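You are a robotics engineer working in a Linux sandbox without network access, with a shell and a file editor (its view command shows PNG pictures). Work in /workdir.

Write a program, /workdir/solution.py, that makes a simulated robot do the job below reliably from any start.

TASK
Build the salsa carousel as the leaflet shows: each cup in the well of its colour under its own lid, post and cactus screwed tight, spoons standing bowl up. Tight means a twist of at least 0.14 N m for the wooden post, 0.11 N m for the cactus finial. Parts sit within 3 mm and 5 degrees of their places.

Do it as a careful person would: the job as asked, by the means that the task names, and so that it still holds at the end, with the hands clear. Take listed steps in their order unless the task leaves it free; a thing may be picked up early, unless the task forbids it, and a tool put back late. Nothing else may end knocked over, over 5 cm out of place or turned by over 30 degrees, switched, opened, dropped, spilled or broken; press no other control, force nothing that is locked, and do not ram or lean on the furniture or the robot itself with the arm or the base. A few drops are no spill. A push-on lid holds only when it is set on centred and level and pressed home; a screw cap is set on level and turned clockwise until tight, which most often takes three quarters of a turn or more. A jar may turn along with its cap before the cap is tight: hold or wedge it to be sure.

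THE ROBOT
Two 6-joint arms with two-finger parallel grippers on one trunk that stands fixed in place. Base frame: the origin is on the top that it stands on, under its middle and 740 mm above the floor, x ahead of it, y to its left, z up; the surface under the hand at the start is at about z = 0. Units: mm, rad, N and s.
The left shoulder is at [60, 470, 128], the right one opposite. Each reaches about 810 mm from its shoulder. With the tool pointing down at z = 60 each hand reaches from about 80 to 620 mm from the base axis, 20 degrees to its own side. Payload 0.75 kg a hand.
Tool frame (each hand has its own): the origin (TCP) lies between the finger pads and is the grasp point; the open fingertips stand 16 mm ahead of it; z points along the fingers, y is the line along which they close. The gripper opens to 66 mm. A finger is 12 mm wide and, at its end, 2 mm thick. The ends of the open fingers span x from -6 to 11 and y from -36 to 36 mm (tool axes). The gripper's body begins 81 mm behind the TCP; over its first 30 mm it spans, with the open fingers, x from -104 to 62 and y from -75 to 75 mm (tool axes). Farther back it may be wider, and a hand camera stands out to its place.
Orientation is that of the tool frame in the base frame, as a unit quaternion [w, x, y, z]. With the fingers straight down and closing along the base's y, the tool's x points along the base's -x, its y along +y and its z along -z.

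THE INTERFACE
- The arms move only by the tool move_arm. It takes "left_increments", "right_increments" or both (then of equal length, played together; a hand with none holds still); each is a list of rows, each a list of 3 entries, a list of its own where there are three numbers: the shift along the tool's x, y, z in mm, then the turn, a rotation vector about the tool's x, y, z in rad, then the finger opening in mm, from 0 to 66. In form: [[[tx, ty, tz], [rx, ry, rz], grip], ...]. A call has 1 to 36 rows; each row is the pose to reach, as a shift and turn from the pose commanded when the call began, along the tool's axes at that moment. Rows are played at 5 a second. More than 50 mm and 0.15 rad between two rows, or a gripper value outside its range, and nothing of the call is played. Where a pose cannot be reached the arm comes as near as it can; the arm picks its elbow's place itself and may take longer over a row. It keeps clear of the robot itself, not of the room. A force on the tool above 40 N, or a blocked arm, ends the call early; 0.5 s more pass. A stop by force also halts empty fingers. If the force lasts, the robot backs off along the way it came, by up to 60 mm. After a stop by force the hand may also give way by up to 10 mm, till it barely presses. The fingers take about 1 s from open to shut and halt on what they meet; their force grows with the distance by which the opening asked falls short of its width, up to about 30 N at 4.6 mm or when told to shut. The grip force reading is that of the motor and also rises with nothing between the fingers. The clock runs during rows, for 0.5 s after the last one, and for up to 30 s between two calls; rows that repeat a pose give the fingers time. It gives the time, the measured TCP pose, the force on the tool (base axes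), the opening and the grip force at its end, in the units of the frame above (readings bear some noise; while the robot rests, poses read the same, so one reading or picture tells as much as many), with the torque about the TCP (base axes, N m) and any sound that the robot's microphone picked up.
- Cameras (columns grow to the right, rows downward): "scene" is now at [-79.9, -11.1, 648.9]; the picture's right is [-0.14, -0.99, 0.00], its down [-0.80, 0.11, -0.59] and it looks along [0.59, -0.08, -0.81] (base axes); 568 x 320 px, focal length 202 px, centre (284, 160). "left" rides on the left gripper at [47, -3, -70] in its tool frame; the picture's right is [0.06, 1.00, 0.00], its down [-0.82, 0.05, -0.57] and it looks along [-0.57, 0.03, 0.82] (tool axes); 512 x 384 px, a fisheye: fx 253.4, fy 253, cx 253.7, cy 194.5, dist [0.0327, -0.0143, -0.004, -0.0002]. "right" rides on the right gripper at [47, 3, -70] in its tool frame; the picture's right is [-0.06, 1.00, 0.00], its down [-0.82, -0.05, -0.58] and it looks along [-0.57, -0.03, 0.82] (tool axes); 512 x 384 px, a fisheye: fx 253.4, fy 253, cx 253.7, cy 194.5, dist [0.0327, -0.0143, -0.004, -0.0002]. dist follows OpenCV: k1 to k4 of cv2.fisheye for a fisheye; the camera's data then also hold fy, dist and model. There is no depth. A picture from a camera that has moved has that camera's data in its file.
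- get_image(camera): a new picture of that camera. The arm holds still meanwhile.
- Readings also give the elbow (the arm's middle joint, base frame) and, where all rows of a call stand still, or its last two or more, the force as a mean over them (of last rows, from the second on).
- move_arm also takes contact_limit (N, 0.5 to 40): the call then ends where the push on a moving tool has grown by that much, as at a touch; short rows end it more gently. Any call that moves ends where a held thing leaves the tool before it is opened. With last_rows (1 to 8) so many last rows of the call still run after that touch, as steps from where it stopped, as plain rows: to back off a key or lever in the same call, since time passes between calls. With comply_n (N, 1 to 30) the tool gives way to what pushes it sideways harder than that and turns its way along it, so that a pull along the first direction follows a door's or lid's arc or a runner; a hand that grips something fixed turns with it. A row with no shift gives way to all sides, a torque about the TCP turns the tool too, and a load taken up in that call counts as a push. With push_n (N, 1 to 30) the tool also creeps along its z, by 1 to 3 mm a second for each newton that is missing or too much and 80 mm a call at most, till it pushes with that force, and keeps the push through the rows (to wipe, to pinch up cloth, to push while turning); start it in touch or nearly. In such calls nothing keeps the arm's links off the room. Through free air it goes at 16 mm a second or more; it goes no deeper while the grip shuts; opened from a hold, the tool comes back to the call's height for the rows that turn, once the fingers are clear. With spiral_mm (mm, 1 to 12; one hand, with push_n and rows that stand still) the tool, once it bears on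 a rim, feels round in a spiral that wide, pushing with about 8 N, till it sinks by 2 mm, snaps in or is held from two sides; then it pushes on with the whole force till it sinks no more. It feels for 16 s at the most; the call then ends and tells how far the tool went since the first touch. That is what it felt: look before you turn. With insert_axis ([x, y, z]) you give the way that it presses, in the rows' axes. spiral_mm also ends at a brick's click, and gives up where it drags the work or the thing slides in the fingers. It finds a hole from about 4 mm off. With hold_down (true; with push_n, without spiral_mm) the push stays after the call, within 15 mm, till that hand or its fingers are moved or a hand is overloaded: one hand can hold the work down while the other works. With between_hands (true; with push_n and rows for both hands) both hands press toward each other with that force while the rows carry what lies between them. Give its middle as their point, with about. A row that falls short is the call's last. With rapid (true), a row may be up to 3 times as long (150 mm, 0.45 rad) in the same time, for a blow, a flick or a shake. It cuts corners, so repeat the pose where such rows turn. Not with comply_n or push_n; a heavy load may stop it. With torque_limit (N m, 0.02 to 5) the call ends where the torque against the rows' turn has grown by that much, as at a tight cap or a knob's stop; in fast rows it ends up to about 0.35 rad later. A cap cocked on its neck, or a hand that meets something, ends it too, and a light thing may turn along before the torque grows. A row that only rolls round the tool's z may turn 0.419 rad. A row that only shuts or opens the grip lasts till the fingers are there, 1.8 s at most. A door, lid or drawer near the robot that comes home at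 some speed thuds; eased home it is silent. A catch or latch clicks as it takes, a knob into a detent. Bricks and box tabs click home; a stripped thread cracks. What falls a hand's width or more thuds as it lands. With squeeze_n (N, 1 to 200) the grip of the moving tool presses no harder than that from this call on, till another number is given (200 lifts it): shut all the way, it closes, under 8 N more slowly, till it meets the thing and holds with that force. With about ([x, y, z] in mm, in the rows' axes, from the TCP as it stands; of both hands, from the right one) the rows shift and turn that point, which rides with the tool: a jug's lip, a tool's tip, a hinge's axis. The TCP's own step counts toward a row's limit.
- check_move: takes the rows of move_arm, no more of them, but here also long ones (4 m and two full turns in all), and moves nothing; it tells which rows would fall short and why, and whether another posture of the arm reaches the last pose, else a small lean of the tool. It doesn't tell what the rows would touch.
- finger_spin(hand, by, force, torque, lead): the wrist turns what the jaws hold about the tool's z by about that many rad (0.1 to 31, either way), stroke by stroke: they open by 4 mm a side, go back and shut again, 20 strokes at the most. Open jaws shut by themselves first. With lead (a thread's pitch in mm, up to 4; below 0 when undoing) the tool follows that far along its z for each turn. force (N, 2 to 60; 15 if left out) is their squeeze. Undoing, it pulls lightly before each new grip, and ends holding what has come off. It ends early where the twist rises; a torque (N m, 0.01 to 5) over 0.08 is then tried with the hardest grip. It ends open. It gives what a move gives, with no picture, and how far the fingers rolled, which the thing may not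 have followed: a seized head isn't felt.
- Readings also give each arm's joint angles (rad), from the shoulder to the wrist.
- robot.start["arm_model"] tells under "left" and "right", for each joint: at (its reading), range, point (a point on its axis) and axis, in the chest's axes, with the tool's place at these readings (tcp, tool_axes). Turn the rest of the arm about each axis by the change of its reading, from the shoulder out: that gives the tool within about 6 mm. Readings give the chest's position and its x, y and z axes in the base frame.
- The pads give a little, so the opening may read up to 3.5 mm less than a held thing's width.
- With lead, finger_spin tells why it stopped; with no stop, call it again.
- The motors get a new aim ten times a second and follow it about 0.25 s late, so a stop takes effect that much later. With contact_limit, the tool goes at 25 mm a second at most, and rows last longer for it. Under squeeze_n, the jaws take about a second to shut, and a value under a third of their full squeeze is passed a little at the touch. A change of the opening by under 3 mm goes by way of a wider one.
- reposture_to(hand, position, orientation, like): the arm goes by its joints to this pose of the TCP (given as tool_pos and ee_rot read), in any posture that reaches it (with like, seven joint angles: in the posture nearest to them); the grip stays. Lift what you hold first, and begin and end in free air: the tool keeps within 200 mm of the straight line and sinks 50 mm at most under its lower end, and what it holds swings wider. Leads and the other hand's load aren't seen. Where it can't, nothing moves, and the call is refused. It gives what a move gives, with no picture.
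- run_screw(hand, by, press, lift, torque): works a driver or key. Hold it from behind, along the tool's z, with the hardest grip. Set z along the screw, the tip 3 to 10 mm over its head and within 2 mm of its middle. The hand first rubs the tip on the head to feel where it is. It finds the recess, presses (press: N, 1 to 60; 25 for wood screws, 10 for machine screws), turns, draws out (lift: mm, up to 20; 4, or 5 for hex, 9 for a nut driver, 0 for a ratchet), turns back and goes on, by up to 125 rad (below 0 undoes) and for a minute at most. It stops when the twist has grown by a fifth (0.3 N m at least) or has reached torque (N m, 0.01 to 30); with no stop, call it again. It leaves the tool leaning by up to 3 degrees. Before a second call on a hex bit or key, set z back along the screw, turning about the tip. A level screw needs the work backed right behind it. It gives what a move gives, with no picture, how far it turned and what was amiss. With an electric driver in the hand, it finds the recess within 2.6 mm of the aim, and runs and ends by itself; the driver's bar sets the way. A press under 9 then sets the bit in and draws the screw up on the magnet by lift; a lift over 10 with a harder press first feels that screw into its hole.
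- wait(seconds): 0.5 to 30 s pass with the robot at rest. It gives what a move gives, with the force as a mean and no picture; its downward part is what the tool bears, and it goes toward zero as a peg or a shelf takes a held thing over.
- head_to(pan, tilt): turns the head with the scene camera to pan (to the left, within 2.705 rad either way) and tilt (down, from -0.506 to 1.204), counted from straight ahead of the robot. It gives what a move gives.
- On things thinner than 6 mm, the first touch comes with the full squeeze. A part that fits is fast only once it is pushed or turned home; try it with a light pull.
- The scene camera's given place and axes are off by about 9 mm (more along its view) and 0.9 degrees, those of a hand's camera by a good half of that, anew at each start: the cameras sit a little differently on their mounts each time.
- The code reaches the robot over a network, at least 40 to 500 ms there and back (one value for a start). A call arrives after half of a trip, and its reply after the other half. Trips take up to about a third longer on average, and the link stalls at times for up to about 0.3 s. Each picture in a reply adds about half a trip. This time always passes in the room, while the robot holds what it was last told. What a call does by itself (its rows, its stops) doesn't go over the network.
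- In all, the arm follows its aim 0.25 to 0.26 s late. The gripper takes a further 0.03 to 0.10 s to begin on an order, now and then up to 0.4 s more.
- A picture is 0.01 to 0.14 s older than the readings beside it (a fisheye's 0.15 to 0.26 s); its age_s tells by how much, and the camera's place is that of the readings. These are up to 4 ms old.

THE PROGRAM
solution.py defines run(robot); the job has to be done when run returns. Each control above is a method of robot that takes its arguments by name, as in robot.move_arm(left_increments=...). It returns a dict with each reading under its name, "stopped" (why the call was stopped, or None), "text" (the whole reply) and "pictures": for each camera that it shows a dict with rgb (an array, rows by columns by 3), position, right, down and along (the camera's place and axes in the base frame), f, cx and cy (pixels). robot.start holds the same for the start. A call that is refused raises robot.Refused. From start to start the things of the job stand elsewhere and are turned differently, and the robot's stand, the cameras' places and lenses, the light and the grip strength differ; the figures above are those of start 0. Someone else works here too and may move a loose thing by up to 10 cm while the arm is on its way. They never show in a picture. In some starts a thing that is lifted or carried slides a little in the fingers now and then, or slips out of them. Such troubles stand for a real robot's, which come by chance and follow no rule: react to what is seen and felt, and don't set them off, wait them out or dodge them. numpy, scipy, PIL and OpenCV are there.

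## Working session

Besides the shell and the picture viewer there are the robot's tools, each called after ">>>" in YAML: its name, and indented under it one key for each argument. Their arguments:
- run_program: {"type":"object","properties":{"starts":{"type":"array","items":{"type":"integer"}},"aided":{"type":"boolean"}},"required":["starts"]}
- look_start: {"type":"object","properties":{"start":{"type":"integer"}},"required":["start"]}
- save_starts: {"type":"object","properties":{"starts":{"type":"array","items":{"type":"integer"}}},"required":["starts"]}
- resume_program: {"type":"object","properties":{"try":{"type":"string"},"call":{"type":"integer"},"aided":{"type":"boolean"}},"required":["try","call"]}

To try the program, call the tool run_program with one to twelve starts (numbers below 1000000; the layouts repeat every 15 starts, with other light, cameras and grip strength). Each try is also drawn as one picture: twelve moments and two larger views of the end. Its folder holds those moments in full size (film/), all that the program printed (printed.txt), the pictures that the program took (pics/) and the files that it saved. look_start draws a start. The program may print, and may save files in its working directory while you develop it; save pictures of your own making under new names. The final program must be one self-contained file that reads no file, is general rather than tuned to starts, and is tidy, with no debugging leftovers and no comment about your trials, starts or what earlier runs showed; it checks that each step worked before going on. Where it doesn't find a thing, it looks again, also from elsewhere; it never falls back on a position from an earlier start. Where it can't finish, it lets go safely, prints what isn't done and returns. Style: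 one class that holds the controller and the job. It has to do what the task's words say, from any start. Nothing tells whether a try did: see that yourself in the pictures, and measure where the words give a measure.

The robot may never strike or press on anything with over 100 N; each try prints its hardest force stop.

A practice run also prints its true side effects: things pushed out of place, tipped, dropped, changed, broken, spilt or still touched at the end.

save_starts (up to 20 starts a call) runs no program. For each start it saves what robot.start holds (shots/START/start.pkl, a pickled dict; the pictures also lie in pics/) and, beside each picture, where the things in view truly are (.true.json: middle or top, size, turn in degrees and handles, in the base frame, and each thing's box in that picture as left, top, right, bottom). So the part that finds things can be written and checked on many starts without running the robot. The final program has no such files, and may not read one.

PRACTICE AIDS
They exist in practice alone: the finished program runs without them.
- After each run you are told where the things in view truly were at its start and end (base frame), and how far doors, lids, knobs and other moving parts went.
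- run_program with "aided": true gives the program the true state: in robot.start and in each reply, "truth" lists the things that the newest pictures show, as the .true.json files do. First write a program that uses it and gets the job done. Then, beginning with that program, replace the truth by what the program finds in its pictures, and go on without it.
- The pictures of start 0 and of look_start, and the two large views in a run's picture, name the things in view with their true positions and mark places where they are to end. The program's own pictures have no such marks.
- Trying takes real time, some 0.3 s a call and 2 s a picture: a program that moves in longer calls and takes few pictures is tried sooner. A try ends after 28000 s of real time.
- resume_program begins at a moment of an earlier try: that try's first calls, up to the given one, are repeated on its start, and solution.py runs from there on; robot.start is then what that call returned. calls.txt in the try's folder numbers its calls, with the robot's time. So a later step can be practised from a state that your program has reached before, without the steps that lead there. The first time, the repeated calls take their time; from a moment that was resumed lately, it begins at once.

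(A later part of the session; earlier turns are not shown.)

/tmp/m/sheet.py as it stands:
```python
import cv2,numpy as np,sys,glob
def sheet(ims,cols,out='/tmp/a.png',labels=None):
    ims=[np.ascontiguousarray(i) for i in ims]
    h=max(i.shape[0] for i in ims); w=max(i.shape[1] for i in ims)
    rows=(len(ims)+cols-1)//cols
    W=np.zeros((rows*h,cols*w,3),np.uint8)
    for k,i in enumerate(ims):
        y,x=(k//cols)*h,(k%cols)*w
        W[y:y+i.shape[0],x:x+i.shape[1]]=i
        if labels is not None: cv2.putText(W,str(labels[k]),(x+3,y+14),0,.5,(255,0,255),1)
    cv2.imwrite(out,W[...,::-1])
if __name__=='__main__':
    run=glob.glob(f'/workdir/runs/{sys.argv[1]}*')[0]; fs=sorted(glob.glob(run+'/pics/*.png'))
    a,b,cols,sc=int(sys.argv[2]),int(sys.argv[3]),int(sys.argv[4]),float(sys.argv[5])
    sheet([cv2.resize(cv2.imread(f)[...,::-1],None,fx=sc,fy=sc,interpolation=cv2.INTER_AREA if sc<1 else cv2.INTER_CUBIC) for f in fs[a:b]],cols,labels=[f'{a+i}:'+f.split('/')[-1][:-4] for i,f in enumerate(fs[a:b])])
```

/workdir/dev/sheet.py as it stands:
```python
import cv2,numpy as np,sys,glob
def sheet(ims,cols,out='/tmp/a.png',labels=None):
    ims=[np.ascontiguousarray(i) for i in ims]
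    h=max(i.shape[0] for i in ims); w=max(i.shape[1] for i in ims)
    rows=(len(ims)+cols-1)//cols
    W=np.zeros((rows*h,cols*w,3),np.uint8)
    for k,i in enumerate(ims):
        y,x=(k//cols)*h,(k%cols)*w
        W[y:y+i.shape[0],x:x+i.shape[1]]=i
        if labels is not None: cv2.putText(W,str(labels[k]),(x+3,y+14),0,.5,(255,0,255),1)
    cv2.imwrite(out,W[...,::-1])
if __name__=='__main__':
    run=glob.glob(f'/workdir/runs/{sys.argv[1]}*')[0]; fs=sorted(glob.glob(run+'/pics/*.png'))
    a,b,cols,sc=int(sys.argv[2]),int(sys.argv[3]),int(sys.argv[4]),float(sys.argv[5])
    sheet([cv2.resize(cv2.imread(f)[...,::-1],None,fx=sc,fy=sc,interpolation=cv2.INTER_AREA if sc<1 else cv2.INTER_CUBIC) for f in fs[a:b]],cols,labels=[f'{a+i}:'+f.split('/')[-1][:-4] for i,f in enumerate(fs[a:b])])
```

```bash
cat /tmp/mock1.txt | cut -c1-700; cat /tmp/mock2.txt | cut -c1-260; cd /workdir/runs; for r in 30 43 35 34; do echo == $r; grep -n "SETBACK" 014_start$r/dev.txt | cut -c1-200; done
```

```text
5 OK 140 s cpu 595 s; riing:l0/1.0 tuble:l12/1.8 colar:l12/2.7 blcup:r0/1.0 yecup:r0/1.0 recup:r12/2.6 grcup:l12/2.0 yelid:r0/2.2 relid:r12/2.9 grlid:r24/3.3 bllid:l12/3.7 ASIDE poost:l90/8.2 poost:l60/6.0 (post l0/2.3) catus:l12/3.2 (cact l0/1.7) fioon:r36/4.9 seoon:r36/5.2 thoon:r36/5.1 CRANK168 (none) (turn r36/6.8) fooon:r36/4.9 []
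6 OK 138 s cpu 576 s; riing:l0/0.8 tuble:l0/0.8 colar:l12/2.1 recup:r12/2.3 grcup:r24/3.6 yecup:l12/1.9 blcup:r36/5.4 grlid:r24/3.4 yelid:r24/3.3 relid:l0/1.0 bllid:l36/3.3 poost:l0/1.4 (post l0/2.3) catus:l12/2.3 (cact l0/1.7) fioon:r36/5.1 seoon:r36/4.9 CRANK134 (none) (turn l24/5.8) thoon:r36/4.8 fooon:l48/6.9 []
7 OK 181 s cpu 549 s; riing:l12/2.4 tuble:l0/1.5 colar:l0/0.8 grcup:r0/2.2 blcup:r24/3.3 yecup:r24/3.5 recup:l0/1.0 grlid:r0/0.9 relid:r12/2.2 bllid:r12/4.2 yelid:l24/2.9 poost:l0/0.8 (post l0/2.3) catus:l0/1.0 (cact l0/1.7) fioon:r36/4.8 seoon:r36/5.2 thoon:r36/5.6 fooon:l36/7.5 []
11 OK 174 s cpu 596 s; riing:l0/1.8 tuble:l0/1.8 colar:l0/0.9 recup:r12/1.7 grcup:r24/3.9 yecup:l12/1.9 blcup:l36/4.1 relid:l0/3.0 grlid:r24/3.4 yelid:r24/2.7 bllid:l0/1.0 poost:l0/0.8 (post l0/2.3) catus:l12/1.8 (cact l0/1.7) fioon:r36/4.9 seoon:r36/5.0 CRANK135 (none) (none) (turn r36/6.5) thoon:r36/4.7 CRANK180 (none) (turn l36/6.8) fooon:r36/6.4 []
12 OK 138 s cpu 558 s; riing:l12/1.7 tuble:l12/1.7 colar:l12/2.3 recup:r0/1.6 yecup:r0/1.1 grcup:r0/1.1 blcup:r24/4.6 relid:r0/1.1 yelid:r12/3.5 grlid:r0/0.8 bllid:r0/1.0 poost:l12/2.8 (post r0/2.3) catus:l24/3.1 (cact r0/1.7) fioon:r36/4.8 seoon:r36/4.7 thoon:r36/5.1 fooon:r36/6.1 []
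14 OK 157 s cpu 563 s; riing:l0/1.6 tuble:l0/0.8 colar:l12/5.5 blcup:r12/3.4 grcup:r0/1.4 yecup:l0/1.0 recup:l24/2.9 grlid:r0/1.0 bllid:l0/0.9 yelid:r12/2.2 relid:r24/3.6 poost:l0/0.8 (post l0/2.3) catus:l12/2.0 (cact l0/1.7) fioon:r36/4.7 seoon:r36/4.8 thoon:r36/5.6 CRANK155 (none) (none) (turn r36/6.8) fooon:r36/4.6 []
0 OK 165 s cpu 602 s; riing:l0/1.2 tuble:l12/1.9 colar:l0/0.8 blcup:r12/1.7 yecup:l0/1.4 grcup:r0/1.6 recup:l0/1.1 bllid:r0/0.9 grlid:r12/2.3 yelid:r12/3.0 relid:r24/2.5 poost:l0/1.1 (post l0/2.3) ASIDE catus:l90/12.2 catus:l75/7.4 (cact l0/1.7) fioon:r36/4.7 seoon:r36/4.1 thoon:r36/5.9 CRANK143 (none) (turn l36/7.0) fooon:r36/4.5 []
13 OK 148 s cpu 634 s; CLEAR poost:l0/0.8 riing:l12/2.2 tuble:l12/2.0 colar:l0/0.9 blcup:r24/4.3 recup:l0/0.8 grcup:r12/3.1 yecup:r24/4.3 bllid:l0/0.8 grlid:r12/2.5 yelid:r24/3.3 relid:r36/4.3 poost:l0/0.8 (post l0/2.3) catus:l48/5.7 (cact l0/1.7) fioon:r36/4.7 seoon:r36/6.5 CRANK-128 (turn l12/4.0) thoon:r36/4.7 fooon:l36/4.7 []
0 red lid 0 [354. -59.   0.] 139 gap 3 OK 70 s ASIDE relid:r132/11.7 ASIDE relid:r72/10.6 relid:r0/1.1 []
1 blue cup 1 [ 289. -125.   -0.] 90 gap 3 OK 46 s CRANK109 (turn l0/1.4) ASIDE blcup:r84/14.7 blcup:r0/0.9 []
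2 third spoon 2 [368. -31.   0.] 90 gap 13 FAILED 13 s CRANK-21 (turn l12/4.4) ASIDE !!fit<<lambda><logged ASIDE !!fit<<lambda><logged ['Setback: no grasp takes the third spoon to its place.']
3 post 3 [224. 438.   0.] 90 gap 44 OK 9 s poost:l48/6.4 []
4 cactus 4 [383. 309.  -0.] 90 gap 1 FAILED 3 s ASIDE !!fit<<lambda><logged ASIDE !!fit<<lambda><logged ['Setback: no grasp takes the cactus to its place.']
5 green lid 5 [ 219. -180.    0.] 139 gap 77 OK 16 s ASIDE grlid:r72/10.2 grlid:l0/0.9 []
6 yellow cup 6 [244. -59.   0.] 180 gap 65 OK 34 s ASIDE yecup:r156/9.7 CRANK85 (turn l0/1.3) yecup:l60/6.2 []
7 red lid 7 [387. -49.  -0.] 139 gap 14 FAILED 171 s ASIDE relid:r144/11.4 ASIDE relid:r144/7.4 ASIDE relid:l108/13.6 !!travel<insert<set_aside<set_aside ASIDE relid:l108/14.8 !!travel<insert<set_aside<set_aside ['Setback: the left arm finds no clear way.']
8 blue cup 8 [ 424. -150.    0.] 180 gap 1 OK 642 s ASIDE blcup:r168/8.5 ASIDE blcup:l180/6.8 ASIDE blcup:l180/6.8 ASIDE blcup:l180/6.8 ASIDE blcup:l180/6.8 ASIDE blcup:l180/6.8 ASIDE blcup:l180/6.8 ASIDE blcup:l180/6.8 ASIDE blcup:l180/6.8 !!fit<<lambda><logg
9 third spoon 9 [ 375. -190.    0.] 90 gap 1 FAILED 12 s CRANK-27 (turn r24/4.3) ASIDE !!fit<<lambda><logged ASIDE !!fit<<lambda><logged ['Setback: no grasp takes the third spoon to its place.']
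10 post 10 [181. 347.   0.] 90 gap 33 OK 19 s ASIDE poost:l90/10.9 poost:l48/6.7 []
11 cactus 11 [456. 234.   0.] 90 gap 36 OK 8 s catus:l90/9.6 []
12 green lid 12 [ 342. -530.    0.] 139 gap 80 OK 38 s ASIDE grlid:r84/13.6 grlid:r0/1.1 []
13 yellow cup 13 [-26. 118.   0.] 90 gap 31 OK 11 s CRANK58 (turn l0/1.0) yecup:l60/7.8 []
14 red lid 14 [401. -66.   0.] 139 gap 17 OK 58 s ASIDE relid:r132/8.3 ASIDE relid:r108/9.8 relid:r0/0.9 []
0 blue cup 15 [ 236. -122.   -0.] 90 gap 2 OK 17 s CRANK113 (turn r0/1.4) blcup:r48/7.6 []
1 third spoon 16 [354. -98.  -0.] 90 gap 18 FAILED 9 s CRANK-26 (turn l24/4.5) ASIDE !!fit<<lambda><logged ASIDE !!fit<<lambda><logged ['Setback: no grasp takes the third spoon to its place.']
2 post 17 [411. 240.  -0.] 90 gap 40 OK 8 s poost:l60/10.0 []
3 cactus 18 [304. 269.  -0.] 90 gap 72 OK 5 s catus:l60/6.6 []
4 green lid 19 [208. -33.  -0.] 139 gap 30 OK 45 s ASIDE grlid:l96/9.2 grlid:l0/0.8 []
5 yellow cup 20 [108.  -5.  -0.] 90 gap 24 OK 18 s CRANK-162 (turn r0/1.4) CRANK-62 (turn r0/1.2) yecup:l60/9.4 []
6 red lid 21 [132. 130.   0.] 139 gap 80 OK 12 s ASIDE relid:l72/9.8 relid:l12/1.7 []
7 blue cup 22 [  52. -232.   -0.] 90 gap 26 OK 31 s CRANK112 (turn l0/1.3) ASIDE blcup:r84/13.4 blcup:r0/0.8 []
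8 third spoon 23 [ 364. -224.    0.] 90 gap 0 FAILED 13 s CRANK-27 (turn r24/4.3) ASIDE !!fit<<lambda><logged ASIDE !!fit<<lambda><logged ['Setback: no grasp takes the third spoon to its place.']
9 post 24 [421.  46.   0.] 90 gap 1 OK 25 s ASIDE poost:l75/6.9 poost:l75/9.7 []
10 cactus 25 [413. -12.  -0.] 90 gap 16 FAILED 3 s ASIDE !!fit<<lambda><logged ASIDE !!fit<<lambda><logged ['Setback: no grasp takes the cactus to its place.']
11 green lid 26 [177. -81.   0.] 139 gap 80 OK 41 s ASIDE grlid:r120/8.9 grlid:l0/0.8 []
12 yellow cup 27 [ 205. -204.    0.] 90 gap 29 OK 16 s CRANK-163 (turn r0/1.2) CRANK-63 (turn r0/1.1) yecup:l48/9.2 []
13 red lid 28 [ 157. -225.    0.] 139 gap 80 OK 44 s ASIDE relid:r120/11.2 relid:l0/0.9 []
14 blue cup 29 [ 140. -329.    0.] 90 gap 20 OK 26 s CRANK110 (turn l0/1.4) ASIDE blcup:r60/13.8 blcup:r0/0.8 []
0 third spoon 30 [327. -88.   0.] 90 gap 21 FAILED 9 s CRANK-22 (turn l12/4.4) ASIDE !!fit<<lambda><logged ASIDE !!fit<<lambda><logged ['Setback: no grasp takes the third spoon to its place.']
1 post 31 [529. 448.   0.] 90 gap 22 OK 13 s poost:l60/6.8 []
2 cactus 32 [327. 364.   0.] 90 gap 54 OK 5 s catus:l60/6.2 []
3 green lid 33 [ 116. -137.    0.] 139 gap 60 OK 67 s ASIDE grlid:r144/7.2 ASIDE grlid:l96/10.1 grlid:r0/0.9 []
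4 yellow cup 34 [163. 130.   0.] 90 gap 75 OK 14 s CRANK80 (turn l0/1.3) yecup:r60/6.6 []
5 red lid 35 [ 486. -163.    0.] 139 gap 13 OK 31 s ASIDE relid:r96/10.0 relid:l12/1.7 []
6 blue cup 36 [ 487. -180.    0.] 180 gap 4 OK 25 s ASIDE blcup:r120/9.8 blcup:l60/6.5 []
7 third spoon 37 [284. -94.   0.] 90 gap 37 FAILED 105 s CRANK-23 (turn l24/4.4) ASIDE thoon:r90/10.4 ASIDE thoon:r60/6.2 ASIDE thoon:r75/6.0 ASIDE thoon:r75/6.0 ASIDE thoon:r75/6.0 ASIDE thoon:r75/6.0 ASIDE thoon:r75/6.0 ASIDE thoon:r75/6.0 !!fit<<lambda><log
8 post 38 [400. 197.   0.] 90 gap 40 OK 8 s poost:l48/6.5 []
9 cactus 39 [333. 119.  -0.] 90 gap 4 OK 6 s catus:l48/5.4 []
10 green lid 40 [ 299. -180.    0.] 139 gap 7 OK 91 s ASIDE grlid:r144/7.9 ASIDE grlid:l108/9.2 grlid:r0/1.0 []
11 yellow cup 41 [209.  15.  -0.] 180 gap 31 OK 27 s ASIDE yecup:r144/10.3 CRANK84 (turn l0/1.3) yecup:l60/6.5 []
== 30
380:[308] SETBACK RuntimeError('the post is not where it was') reach_for < tighten < advance < logged
540:[447] SETBACK RuntimeError('the fingers did not close on the cactus') close_on < tighten < advance < logged
549:[451] SETBACK RuntimeError('the cactus is not where it was') reach_for < tighten < advance < logged
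562:[457] SETBACK RuntimeError('no grasp takes the cactus to its place') fit < advance < logged
569:[459] SETBACK RuntimeError('no grasp takes the cactus to its place') fit < advance < logged
576:[461] SETBACK RuntimeError('no grasp takes the cactus to its place') fit < advance < logged
== 43
321:[262] SETBACK RuntimeError('the right arm was stopped: stopped in row 9 (right hand): the held thing left the tool; the commanded pose is now the measured one') play < play < slide < pick < fit < 
388:[316] SETBACK RuntimeError('the red lid does not sit in its place') confirm < fit < advance < logged
465:[378] SETBACK RuntimeError('the post is not where it was') reach_for < tighten < advance < logged
500:[402] SETBACK RuntimeError('no grasp takes the post to its place') fit < advance < logged
516:[410] SETBACK RuntimeError('the post is not where it was') reach_for < pick < fit < advance < logged
526:[416] SETBACK RuntimeError('the post is not where it was') reach_for < pick < fit < advance < logged
555:[416] SETBACK RuntimeError('no grasp takes the post to its place') fit < advance < logged
== 35
55:[40] SETBACK RuntimeError('the ring is not in the hand as it should be') pick < fit < advance < logged
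76:[58] SETBACK RuntimeError('the ring is not in the hand as it should be') pick < fit < advance < logged
353:[285] SETBACK RuntimeError('the blue lid is not where it was') reach_for < pick < fit < advance < logged
359:[287] SETBACK RuntimeError('the blue lid is not where it was') reach_for < pick < fit < advance < logged
807:[670] SETBACK RuntimeError('the second spoon is not where it was') reach_for < pick < fit < advance < logged
817:[678] SETBACK RuntimeError('the second spoon is not where it was') reach_for < pick < fit < advance < logged
853:[708] SETBACK RuntimeError('the third spoon is not where it was') reach_for < pick < fit < advance < logged
865:[718] SETBACK RuntimeError('the third spoon is not where it was') reach_for < pick < fit < advance < logged
875:[726] SETBACK RuntimeError('the third spoon is not where it was') reach_for < pick < fit < advance < logged
956:[793] SETBACK RuntimeError('the fourth spoon is not where it was') reach_for < pick < fit < advance < logged
968:[803] SETBACK RuntimeError('the fourth spoon is not where it was') reach_for < pick < fit < advance < logged
== 34
53:[37] SETBACK RuntimeError('the foot is not where it was') reach_for < choose_site < advance < logged
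```

View /workdir/runs/014_start30/film.png

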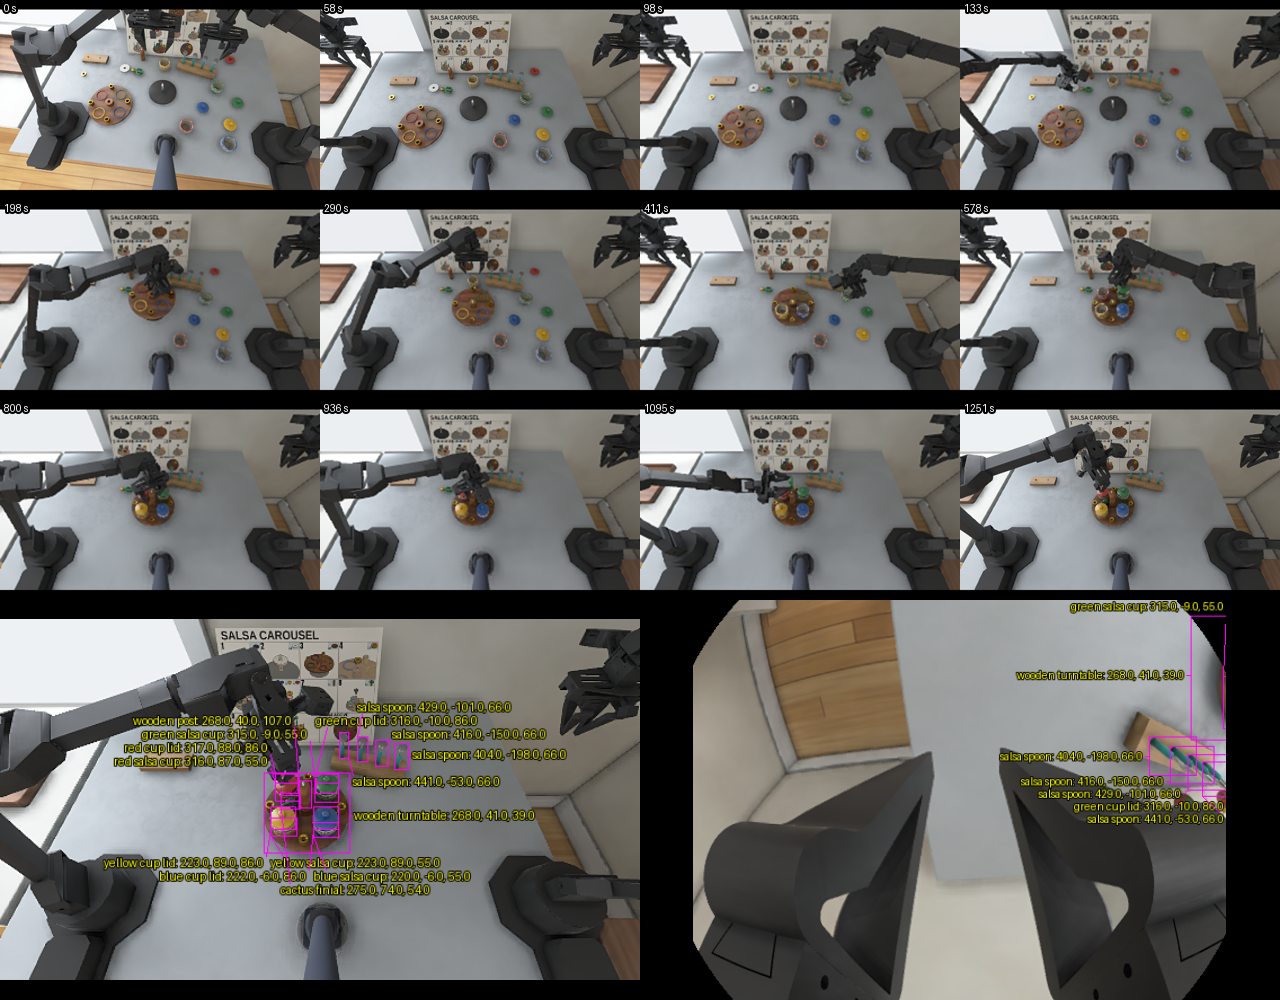

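```bash
cd /workdir/runs; sed -n 355,392p 014_start30/dev.txt | cut -c1-300; echo ......; sed -n 478,552p 014_start30/dev.txt | cut -c1-330
```

```text
[288] look left ['post'] True post:0.92/1.6/0.0 cactus:0.81/0.9/0.4 FAIL:  yaws [97.0, 89.0, None, None]
[289]   play l 9 at [472.3 170.6  70.7] miss [ 0.1 -0.  -0.3 -0.1  0.2 -0.3] w 43.0 F [ 2.  -1.7  3. ] Tz 0.02  j5 -53.3 -53.1
[290] look left ['post'] True post:0.87/1.3/0.3 cactus:0.80/1.3/0.4 FAIL:  yaws [97.0, 89.0, None, None]
[291]   play l 0 at [472.  170.5  70.1] miss [-0.3 -0.1 -0.3 -0.   0.1  0. ] w 22.3 F [-4.2  1.   4.1] Tz 0.0  j5 -53.3 -53.1
[292]   play l 8 at [474.6 170.7 100.7] miss [2.6 0.2 0.5 0.  0.  0.2] w 22.3 F [ 2.5 -2.3 -5.5] Tz -0.05  j5 -53.2 -52.9
[293] look left ['post'] True post:0.89/0.7/0.0 cactus:0.81/1.0/0.3 FAIL:  yaws [97.0, 89.0, None, None]
[294]   play l 17 at [270.8  37.4 170.1] miss [-0.7  1.3  1.3 -0.1 -0.6 -0.1] w 22.3 F [  7.4 -14.7   2. ] Tz 0.01  j5 5.1 5.2
[295] look left ['post', 'turntable'] True turntable:0.74/0.9/0.2 post:0.73/0.7/0.2 yellow lid:1.00/0.6/0.2 red lid:1.00/0.5/0.1 red cup:0.93/0.3/0.1 blue cup:0.72/0.5/0.2 blue lid:1.00/0.1/0.1 collar:0.75/0.4/0.0 FAIL:  turntable err [ 0.9 -0.4  0. ] tilt 0/0.0 yaws [97.0, 89.0, None, None]
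[296]   play l 5 at [271.1  36.6 157. ] miss [-0.5  0.1 -2.   0.3 -0.1  0. ] w 22.3 F [-2.6  6.4 -2.1] Tz -0.01  j5 5.0 4.9
[297] look left ['post'] True turntable:0.75/0.7/0.2 post:0.62/0.5/0.3 yellow lid:1.00/0.7/0.2 red lid:1.00/0.6/0.2 red cup:1.00/0.4/0.0 blue lid:1.00/0.3/0.1 blue cup:0.71/0.4/0.0 green lid:1.00/0.5/0.2 cactus:0.82/0.3/0.7 collar:0.70/0.4/0.0 FAIL:  yaws [97.0, 89.0, None, None]
[298]   play l 4 at [271.4  36.9 152.9] miss [ 0.1  0.1  2.5  0.1 -0.   0.1] w 22.3 F [  5.7 -13.8   1.5] Tz 0.06  j5 4.9 4.7
[299]   play l 7 at [270.8  35.9 149.6] miss [-0.5 -0.9 -0.8 -0.4  0.1  0.1] w 22.3 F [ 1.6 -3.1  3.6] Tz 0.05  j5 4.8 4.6
[300]   play l 8 at [272.2  37.  150.7] miss [ 0.9  0.2  0.3  0.  -0.2 -0.3] w 22.3 F [ 0.6 -2.9  3.1] Tz 0.04  j5 4.5 4.6
[301]   play l 6 at [271.   36.8 141. ] miss [-0.3  0.   0.4  0.   0.   0. ] w 22.3 F [ 2.2 -4.8  7.3] Tz 0.02 contact j5 4.8 5.0
[302]   play l 5 at [271.   36.7 141.1] miss [-0.2 -0.1  8.8 -0.4 -0.1  0.1] w 22.3 F [ 1.4 -2.  15. ] Tz 0.03 contact j5 4.9 5.0
[302] LOWERED post [-0.1 -0.5  5.7] 0.4
[303]   play l 2 at [271.   36.7 141.1] miss [0. 0. 0. 0. 0. 0.] w 22.3 F [-2.3  3.1  0.6] Tz -0.02  j5 4.9 5.1
[304]   play l 0 at [270.5  37.2 140.1] miss [-0.5  0.4 -1.   0.2  0.2  0. ] w 32.4 F [-4.   8.2 -0.6] Tz -0.01  j5 4.9 5.1
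[305]   play l 9 at [270.6  37.1 203. ] miss [-0.1 -0.9  2.9 -0.5 -0.2  0.1] w 32.4 F [-5.7 11.9 -5.2] Tz -0.03  j5 5.1 5.2
[306] look left ['post'] True turntable:0.74/0.8/0.2 post:0.76/1.4/0.4 yellow lid:0.98/0.6/0.1 red cup:1.00/0.2/0.1 red lid:1.00/0.3/0.1 blue cup:0.75/0.3/0.2 blue lid:1.00/0.1/0.0 green cup:0.80/0.1/0.1 green lid:1.00/0.4/0.0 collar:0.70/0.5/0.1 FAIL:  yaws [97.0, 89.0, None, None]
[306] SITS post True [-0.4  0.   6.6] 0.1
[306] SETTLE post [-0.4  0.   6.6] 0.1
[306] PLAN post ('left', 2.0, 0) cpu 3.2
[307]   play l 16 at [319.8  41.6 138. ] miss [ 0.5  1.7 -2.2  0.3  0.1  0.1] w 61.5 F [ 1.6 -5.8  3.2] Tz 0.01  j5 60.4 60.3
[308] look left ['post'] False turntable:0.69/0.8/0.2 red lid:1.00/0.3/0.1 green lid:1.00/0.4/0.1 yellow cup:0.94/0.2/0.2 red cup:0.91/0.3/0.2 green cup:0.76/0.3/0.1 cactus:0.93/0.3/0.4 FAIL:  yaws [97.0, 89.0, None, None]
[308] SETBACK RuntimeError('the post is not where it was') reach_for < tighten < advance < logged
[308] SITS post True [-0.1  0.   6.3] 0.1
[308] PLAN post ('left', 2.5, 0) cpu 2.4
[309]   play l 8 at [312.3  63.2 142.8] miss [-0.3 -1.7  2.6 -0.2 -0.2 -0.5] w 61.5 F [  7.2 -13.    1.3] Tz 0.0  j5 89.3 89.7
[310] look left ['post'] True turntable:0.68/0.5/0.0 post:1.00/0.9/0.2 fourth spoon:1.00/0.1/0.1 yellow lid:1.00/0.1/0.2 green lid:1.00/0.2/0.1 red lid:0.91/0.3/0.6 yellow cup:0.59/0.9/0.9 green cup:0.77/0.3/0.3 red cup:0.84/0.2/0.2 FAIL:  yaws [97.0, 89.0, None, None]
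[311]   play l 5 at [288.4  51.2 130.6] miss [ 0.1  0.6 -0.2 -0.3  0.1  0.3] w 61.5 F [-1.5  1.   2.1] Tz -0.05  j5 93.2 93.5
[312] look left ['post'] True turntable:0.69/0.6/0.3 post:0.62/1.4/0.7 yellow lid:1.00/0.9/0.3 yellow cup:0.81/0.2/0.3 green lid:1.00/0.1/0.0 green cup:0.70/0.3/0.1 red lid:0.85/0.1/0.6 red cup:0.77/0.5/0.2 collar:0.66/0.4/0.2 FAIL:  yaws [97.0, 89.0, None, None]
[313]   play l 10 at [270.3  40.1 120.3] miss [1.  0.7 0.5 0.2 0.  0.1] w 61.5 F [ 1.2 -0.9  3. ] Tz -0.01  j5 95.5 95.7
[314]   play l 8 at [268.9  39.1 119.2] miss [-0.4 -0.3 -0.6  0.2  0.1  0.1] w 61.5 F [1.  0.3 3.9] Tz -0.02  j5 95.6 95.5
[315] look left ['post'] True turntable:0.72/0.2/0.2 post:0.61/0.4/0.3 blue lid:1.00/0.2/0.1 yellow lid:1.00/0.3/0.3 yellow cup:0.70/0.2/0.2 green lid:1.00/0.1/0.1 green cup:0.58/0.3/0.2 red cup:0.73/0.2/0.2 red lid:0.79/0.2/0.3 collar:0.60/0.3/0.3 FAIL:  yaws [97.0, 89.0, None, None]
[316]   play l 1 at [268.7  39.2 118.3] miss [-0.2  0.  -0.8  0.   0.  -0. ] w 61.5 F [-0.6  1.2  1.8] Tz 0.0  j5 95.6 95.5
[317]   play l 0 at [268.1  38.9 116.2] miss [-0.6 -0.3 -2.1 -0.  -0.  -0.1] w 22.6 F [-0.3 -1.5  4.7] Tz -0.02  j5 95.6 95.5
[318]   play l 20 at [268.7  40.7 115.5] miss [ 0.8  2.8 -0.6  0.5 -0.1  0.4] w 22.7 F [ 2.3 -4.8 10.3] Tz 0.07 contact j5 6.0 5.5
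......
[395] STROKE 180 True
[396]   play l 2 at [268.   38.9 115.7] miss [-0.1 -0.  -0.   0.   0.   0.1] w 22.7 F [-2.   4.3 -2.1] Tz -0.16  j5 -77.6 -77.8
[397]   play l 0 at [268.2  38.7 115.9] miss [ 0.2 -0.2  0.2 -0.  -0.   0.8] w 61.7 F [-2.5  2.8 -1.4] Tz 0.02  j5 -76.8 -77.8
[398] look left ['post'] True turntable:0.74/0.3/0.2 post:0.59/0.8/0.6 rack:0.94/0.5/0.4 red lid:0.97/0.4/0.2 fourth spoon:1.00/0.2/0.1 third spoon:1.00/0.1/0.1 green lid:1.00/0.1/0.1 yellow lid:1.00/0.2/0.1 green cup:0.63/0.1/0.2 yellow cup:0.82/0.2/0.3 blue lid:0.98/0.3/0.3 FAIL:blue cup,collar  yaws [97.0, 89.0, None, None]
[398] SETTLE post [-0.1  0.1  1.9] 0.8
[399]   play l 0 at [268.   38.6 116. ] miss [-0.5 -0.1  0.2  0.   0.   0. ] w 61.7 F [-1.1  2.2 -1. ] Tz 0.0  j5 -76.7 -77.8
[400]   play l 9 at [230.2   6.9 133.4] miss [ 1.3 -0.8 -2.8  0.2  0.1 -0.1] w 61.7 F [-3.7 10.8 -3.8] Tz -0.05  j5 -71.2 -71.9
[400] CHECKPOINT left 5 t 1049.9 cpu 239 wall 1614
[400] PLAN cactus ('left', 10.8, 90) cpu 0.5
[400] MAKE ROOM cactus
[402]   play l 48 at [375.1 179.6  79. ] miss [-5.3  2.4  0.3 -0.4  0.4  0.5] w 65.8 F [ 0.9 -2.2  3.4] Tz -0.01  j5 126.8 125.8
[403] look left ['cactus'] True cactus:0.86/0.4/0.4 FAIL:  yaws [97.0, 89.0, None, None]
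[404]   play l 5 at [378.9 179.8  43.2] miss [-0.  -0.1  0.2  0.1  0.  -0. ] w 65.8 F [ 1.4 -1.5  3.8] Tz 0.07  j5 126.7 125.5
[405] look left ['cactus'] True cactus:0.75/0.2/0.3 FAIL:  yaws [97.0, 89.0, None, None]
[406]   play l 10 at [377.4 181.1  19.8] miss [-0.7 -0.6  0.9  0.  -0.1 -0.2] w 65.8 F [ 0.8 -0.9  3.2] Tz 0.05  j5 126.7 125.7
[407] look left ['cactus'] True cactus:0.71/0.3/0.4 FAIL:  yaws [97.0, 89.0, None, None]
[408]   play l 0 at [377.5 180.8  19.3] miss [-0.1  0.2 -0.5 -0.1 -0.2 -0. ] w 46.3 F [ 1.7 -1.5  5.7] Tz 0.06  j5 126.7 125.7
[409]   play l 8 at [378.4 181.6  48. ] miss [ 0.9  0.8 -1.3  0.2  0.2 -0.1] w 46.3 F [ 0.2 -0.6 -6.5] Tz -0.03  j5 126.3 125.3
[410] look left ['cactus'] True cactus:0.82/0.5/0.4 FAIL:  yaws [97.0, 89.0, None, None]
[411]   play l 31 at [270.8  49.9 218.8] miss [ 0.4 -1.   7.2 -0.8 -1.5  0.9] w 46.3 F [-4.6  7.4  0.9] Tz -0.21  j5 32.6 33.5
[412] look left ['cactus', 'turntable'] True turntable:0.78/1.6/0.3 cactus:0.83/0.5/0.7 post:0.53/0.4/1.0 yellow lid:1.00/0.1/0.0 red lid:1.00/0.1/0.0 blue cup:0.64/0.2/0.2 green cup:0.66/0.3/0.3 blue lid:1.00/0.0/0.1 green lid:1.00/0.2/0.1 collar:0.69/0.6/0.4 FAIL:  turntable err [ 1.5 -1.2 -0.1] tilt 0/0.0 yaws [97.0, 89.0, No
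[413]   play l 7 at [269.2  48.9 200.4] miss [-0.8 -2.1 -1.2 -0.2  0.1 -0.1] w 46.3 F [ 2.6 -1.8  0.6] Tz -0.2  j5 30.8 32.0
[414] look left ['cactus'] True turntable:0.78/0.3/0.3 cactus:0.83/0.2/0.2 post:0.51/0.3/0.7 yellow lid:1.00/0.1/0.1 blue cup:0.74/0.3/0.1 green cup:0.54/0.1/0.1 blue lid:1.00/0.0/0.1 green lid:1.00/0.2/0.1 collar:0.62/0.3/0.4 FAIL:  yaws [97.0, 89.0, None, None]
[415]   play l 4 at [269.4  51.2 194.8] miss [-0.4  0.3  2.2 -0.2 -0.2 -0.2] w 46.3 F [-0.7 -0.3  4.3] Tz 0.07  j5 29.3 30.3
[416]   play l 7 at [270.4  51.1 193. ] miss [ 0.6  0.1  0.4  0.3 -0.   0.1] w 46.3 F [ 1.1 -1.5  4. ] Tz 0.04  j5 29.3 30.1
[417]   play l 6 at [269.3  50.1 188.4] miss [-0.6 -0.8  5.5 -1.1 -0.  -0.2] w 46.2 F [-1.3  0.5  8.7] Tz 0.05 contact j5 27.5 28.3
[417] LOWERED cactus [-0.6 -1.6  8. ] 1.1
[418]   play l 2 at [269.6  50.2 188.3] miss [ 0.3  0.1 -0.1 -0.2  0.3  0.2] w 46.2 F [0.3 0.7 2.8] Tz -0.1  j5 27.5 28.4
[419]   play l 0 at [268.5  50.1 186.4] miss [-1.  -0.1 -2.   0.2 -0.  -0.3] w 57.4 F [-2.4  1.4  3.2] Tz 0.2  j5 27.5 28.4
[420]   play l 9 at [262.7 109.9 187.5] miss [-2.3 -0.   1.8 -0.2 -0.1  0. ] w 57.4 F [ 4.3 -5.9 -4.6] Tz 0.18  j5 28.5 29.7
[421] look left ['cactus'] True turntable:0.76/0.9/0.3 post:0.50/0.1/0.6 cactus:0.82/3.9/3.4 yellow cup:0.73/0.1/0.2 yellow lid:1.00/0.4/0.1 red cup:0.73/0.1/0.0 red lid:1.00/0.3/0.1 blue cup:0.68/0.7/0.2 green cup:0.58/0.5/0.2 blue lid:1.00/0.3/0.1 green lid:1.00/0.4/0.2 collar:0.51/0.2/0.1 FAIL:  yaws [97.0, 89.0, None, None]
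[421] SITS cactus True [-0.   0.1  5.5] 4.0
[421] SETTLE cactus [-0.   0.1  5.5] 4.0
[421] PLAN cactus ('left', 2.1, 0) cpu 1.6
[422]   play l 32 at [330.5  72.4 194.6] miss [15.1  9.1 -1.4  1.7 -1.7  3.8] w 61.9 F [  8.3 -14.    4.6] Tz 0.03  j5 86.5 85.0
[423] look left ['cactus'] True turntable:0.66/0.7/0.2 cactus:0.90/3.3/5.8!83 red lid:1.00/0.6/0.0 red cup:1.00/0.5/0.3 green cup:0.93/0.3/0.3 green lid:1.00/0.3/0.0 yellow lid:1.00/0.1/0.1 FAIL:  yaws [97.0, 89.0, None, None]
[424]   play l 6 at [290.   57.1 189.6] miss [ 0.1  0.2  1.8  0.1 -0.4 -0.2] w 61.9 F [  7.  -11.9   3.9] Tz 0.02  j5 85.6 84.1
[425] look left ['cactus'] True turntable:0.71/0.7/0.2 cactus:0.82/0.7/0.4 yellow lid:1.00/0.9/0.3 yellow cup:1.00/0.3/0.1 blue lid:1.00/0.4/0.1 red cup:0.94/0.1/0.1 green cup:0.74/0.2/0.1 red lid:0.86/0.1/0.1 green lid:1.00/0.2/0.2 collar:0.71/0.5/0.1 FAIL:  yaws [97.0, 89.0, None, None]
[426]   play l 11 at [270.3  46.4 179.9] miss [ 0.5  0.2  0.8  0.   0.1 -0.2] w 61.9 F [ 0.8 -0.3  4.2] Tz -0.04  j5 88.0 86.9
[427] look left ['cactus'] True turntable:0.71/0.8/0.1 cactus:0.75/0.2/0.1 blue lid:1.00/0.4/0.2 yellow lid:1.00/0.5/0.0 yellow cup:1.00/0.6/0.6 green cup:0.72/0.1/0.1 red cup:0.77/0.4/0.4 green lid:1.00/0.2/0.0 red lid:1.00/0.1/0.1 collar:0.65/0.6/0.2 FAIL:post  yaws [97.0, 89.0, None, None]
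[428]   play l 3 at [269.7  45.4 177.6] miss [-0.7 -0.6 -2.5 -0.   0.2  0.3] w 61.9 F [0.  0.9 1. ] Tz 0.01  j5 58.5 56.9
[429]   play l 0 at [270.6  45.9 177.5] miss [ 0.9  0.5 -0.1  0.1 -0.3 -0.1] w 14.2 F [0.1 2.1 2.6] Tz -0.02  j5 58.4 56.9
[430]   play l 17 at [269.7  44.4 177.5] miss [-0.3 -0.8 -0.2 -0.2  0.1  0.1] w 14.2 F [ 1.1 -3.   3.6] Tz 0.03 contact j5 -16.7 -18.1
[431]   play l 17 at [268.8  45.5 177.5] miss [-0.5  0.  -0.1  0.   0.1  0. ] w 14.2 F [-1.8  2.9  2.1] Tz 0.01 contact j5 -91.8 -93.2
[431] STROKE 150 False
[432]   play l 2 at [268.8  45.5 177.3] miss [ 0.  -0.1 -0.2  0.   0.  -0. ] w 14.2 F [-2.   4.9  0.1] Tz 0.02  j5 -91.8 -93.2
[433]   play l 0 at [268.1  45.  176.1] miss [-0.7 -0.5 -1.2  0.   0.2  0. ] w 62.0 F [ 2.3 -3.2  3.7] Tz 0.01  j5 -91.8 -93.2
[434] look left ['cactus'] True turntable:0.73/0.6/0.2 cactus:0.82/0.3/2.6 red lid:1.00/0.3/0.1 green cup:0.77/0.2/0.0 green lid:1.00/0.4/0.1 yellow cup:0.79/0.1/0.1 yellow lid:1.00/0.4/0.1 blue lid:1.00/0.1/0.1 collar:0.74/0.1/0.2 FAIL:post  yaws [97.0, 89.0, None, None]
[434] SETTLE cactus [0.2 1.9 7. ] 7.8
[436]   play l 13 at [269.2  46.8 174.8] miss [-0.1  1.  -1.2  0.2  0.1  0. ] w 62.0 F [-0.8  2.3  0.2] Tz 0.0  j5 88.1 86.9
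[437]   play l 9 at [271.7  45.6 181.6] miss [ 0.9 -0.1  2.8 -0.6 -0.2  0.1] w 62.0 F [-0.6  0.2  2.5] Tz 0.02  j5 88.0 86.6
[438]   play l 7 at [270.5  45.6 179.2] miss [-0.2 -0.1  0.5  0.1 -0.1 -0.1] w 62.0 F [ 0.8 -2.8  3.4] Tz -0.02  j5 88.0 86.6
[439]   play l 0 at [270.5  46.1 178.7] miss [ 0.   0.6 -0.5  0.2  0.  -0. ] w 14.3 F [-3.5  8.4  0. ] Tz -0.02  j5 88.0 86.6
[440]   play l 20 at [272.   45.3 179.1] miss [ 1.8  0.3  0.2  0.1 -0.1  0.7] w 14.3 F [-4.2  9.2  0.2] Tz -0.01 contact j5 -1.5 -3.4
[441]   play l 20 at [270.1  45.  179.3] miss [ 1.  -0.3  0.4 -0.1 -0.2  0.2] w 14.3 F [-0.6  1.7  1.1] Tz 0.04 contact j5 -91.9 -93.4
[441] STROKE 180 False
[442]   play l 2 at [270.   45.  179.2] miss [-0.1  0.1 -0.   0.   0.  -0.1] w 14.3 F [-2.3  3.2  0.1] Tz 0.01  j5 -92.0 -93.3
[443]   play l 0 at [270.2  44.7 179. ] miss [ 0.2 -0.3 -0.3  0.  -0.2 -0. ] w 62.1 F [ 1.3 -3.9  3.4] Tz -0.02  j5 -91.9 -93.3
[444] look left ['cactus'] False turntable:0.73/0.6/0.3 post:0.53/0.3/0.4 red lid:1.00/0.4/0.0 green cup:0.68/0.2/0.2 green lid:0.97/0.3/0.0 yellow cup:0.76/0.1/0.1 yellow lid:1.00/0.3/0.1 blue lid:1.00/0.2/0.2 collar:0.71/0.1/0.2 FAIL:cactus  yaws [97.0, 89.0, None, None]
[444] SETTLE cactus [0.1 1.3 6.6] 6.2
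[446]   play l 13 at [270.4  45.5 177. ] miss [-1.2 -0.  -1.9  0.3  0.4 -0.2] w 62.1 F [-2.2  6.1 -1. ] Tz 0.06  j5 89.1 88.1
[447]   play l 0 at [270.4  45.5 177.1] miss [ 0.1 -0.   0.1 -0.   0.   0.3] w 0.0 F [-3.5  5.6 -2.2] Tz -0.02  j5 89.4 88.1
[447] SETBACK RuntimeError('the fingers did not close on the cactus') close_on < tighten < advance < logged
[448]   play l 0 at [270.6  45.3 177.2] miss [ 0.1 -0.2  0.1 -0.  -0.   0. ] w 26.0 F [-2.7  6.2 -2.6] Tz -0.01  j5 89.4 88.1
[449]   play l 9 at [316.1  70.2 198.9] miss [ 0.4  0.8  5.1 -0.8 -0.1  0. ] w 26.0 F [-6.   9.9 -4.5] Tz 0.0  j5 83.0 81.7
[449] SITS cactus False [0.2 1.  6.6] 4.8
[449] PLAN cactus ('left', 2.9, 0) cpu 1.4
[450]   play l 12 at [234.2  11.1 200.9] miss [ 0.6 -2.4 -1.7  0.5 -0.3  0.2] w 62.1 F [  6.5 -15.9   4. ] Tz 0.0  j5 111.0 109.3
[451] look left ['cactus'] False turntable:0.77/0.4/0.1 blue lid:1.00/0.5/0.1 blue cup:1.00/0.1/0.1 yellow cup:0.65/0.3/0.2 green cup:0.76/0.1/0.1 yellow lid:1.00/0.3/0.1 green lid:1.00/0.2/0.1 red cup:0.68/0.2/0.1 red lid:1.00/0.1/0.1 FAIL:cactus,post,collar  yaws [97.0, 89.0, None, None]
[451] LOSE cactus
[451] search left cactus False [270.1  41.7 148.1] 1.0
[451] SETBACK RuntimeError('the cactus is not where it was') reach_for < tighten < advance < logged
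[452]   play l 20 at [270.2  45.5 212.8] miss [-0.6  1.   2.8 -0.4  0.1 -0. ] w 66.0 F [-0.3 -0.6 -3.9] Tz 0.04  j5 4.8 3.2
[453] search left cactus True [274.   77.9   0. ] 1.0
[454]   play l 4 at [271.8  78.3 179.2] miss [-2.2  0.4 -1.4  0.2  0.2 -0.1] w 66.0 F [  6.  -12.    2.3] Tz 0.0  j5 2.7 1.1
```

```bash
cd /workdir/dev; python3 ovs.py 014_start30 3 0.66 407 412 414 421 423 425 427 434 444 2>&1 | tail -2; cat ovs.py
```

```text
import sys,glob,cv2,os
from sheet import sheet
run=glob.glob(f'/workdir/runs/{sys.argv[1]}')[0]; cols=int(sys.argv[2]); sc=float(sys.argv[3]); ims=[];lab=[]
for n in sys.argv[4:]:
    f=f'{run}/ov/{int(n):04d}.jpg'
    if os.path.exists(f): ims.append(cv2.resize(cv2.imread(f)[...,::-1],None,fx=sc,fy=sc,interpolation=cv2.INTER_AREA)); lab.append(n)
sheet(ims,cols,labels=lab)
```

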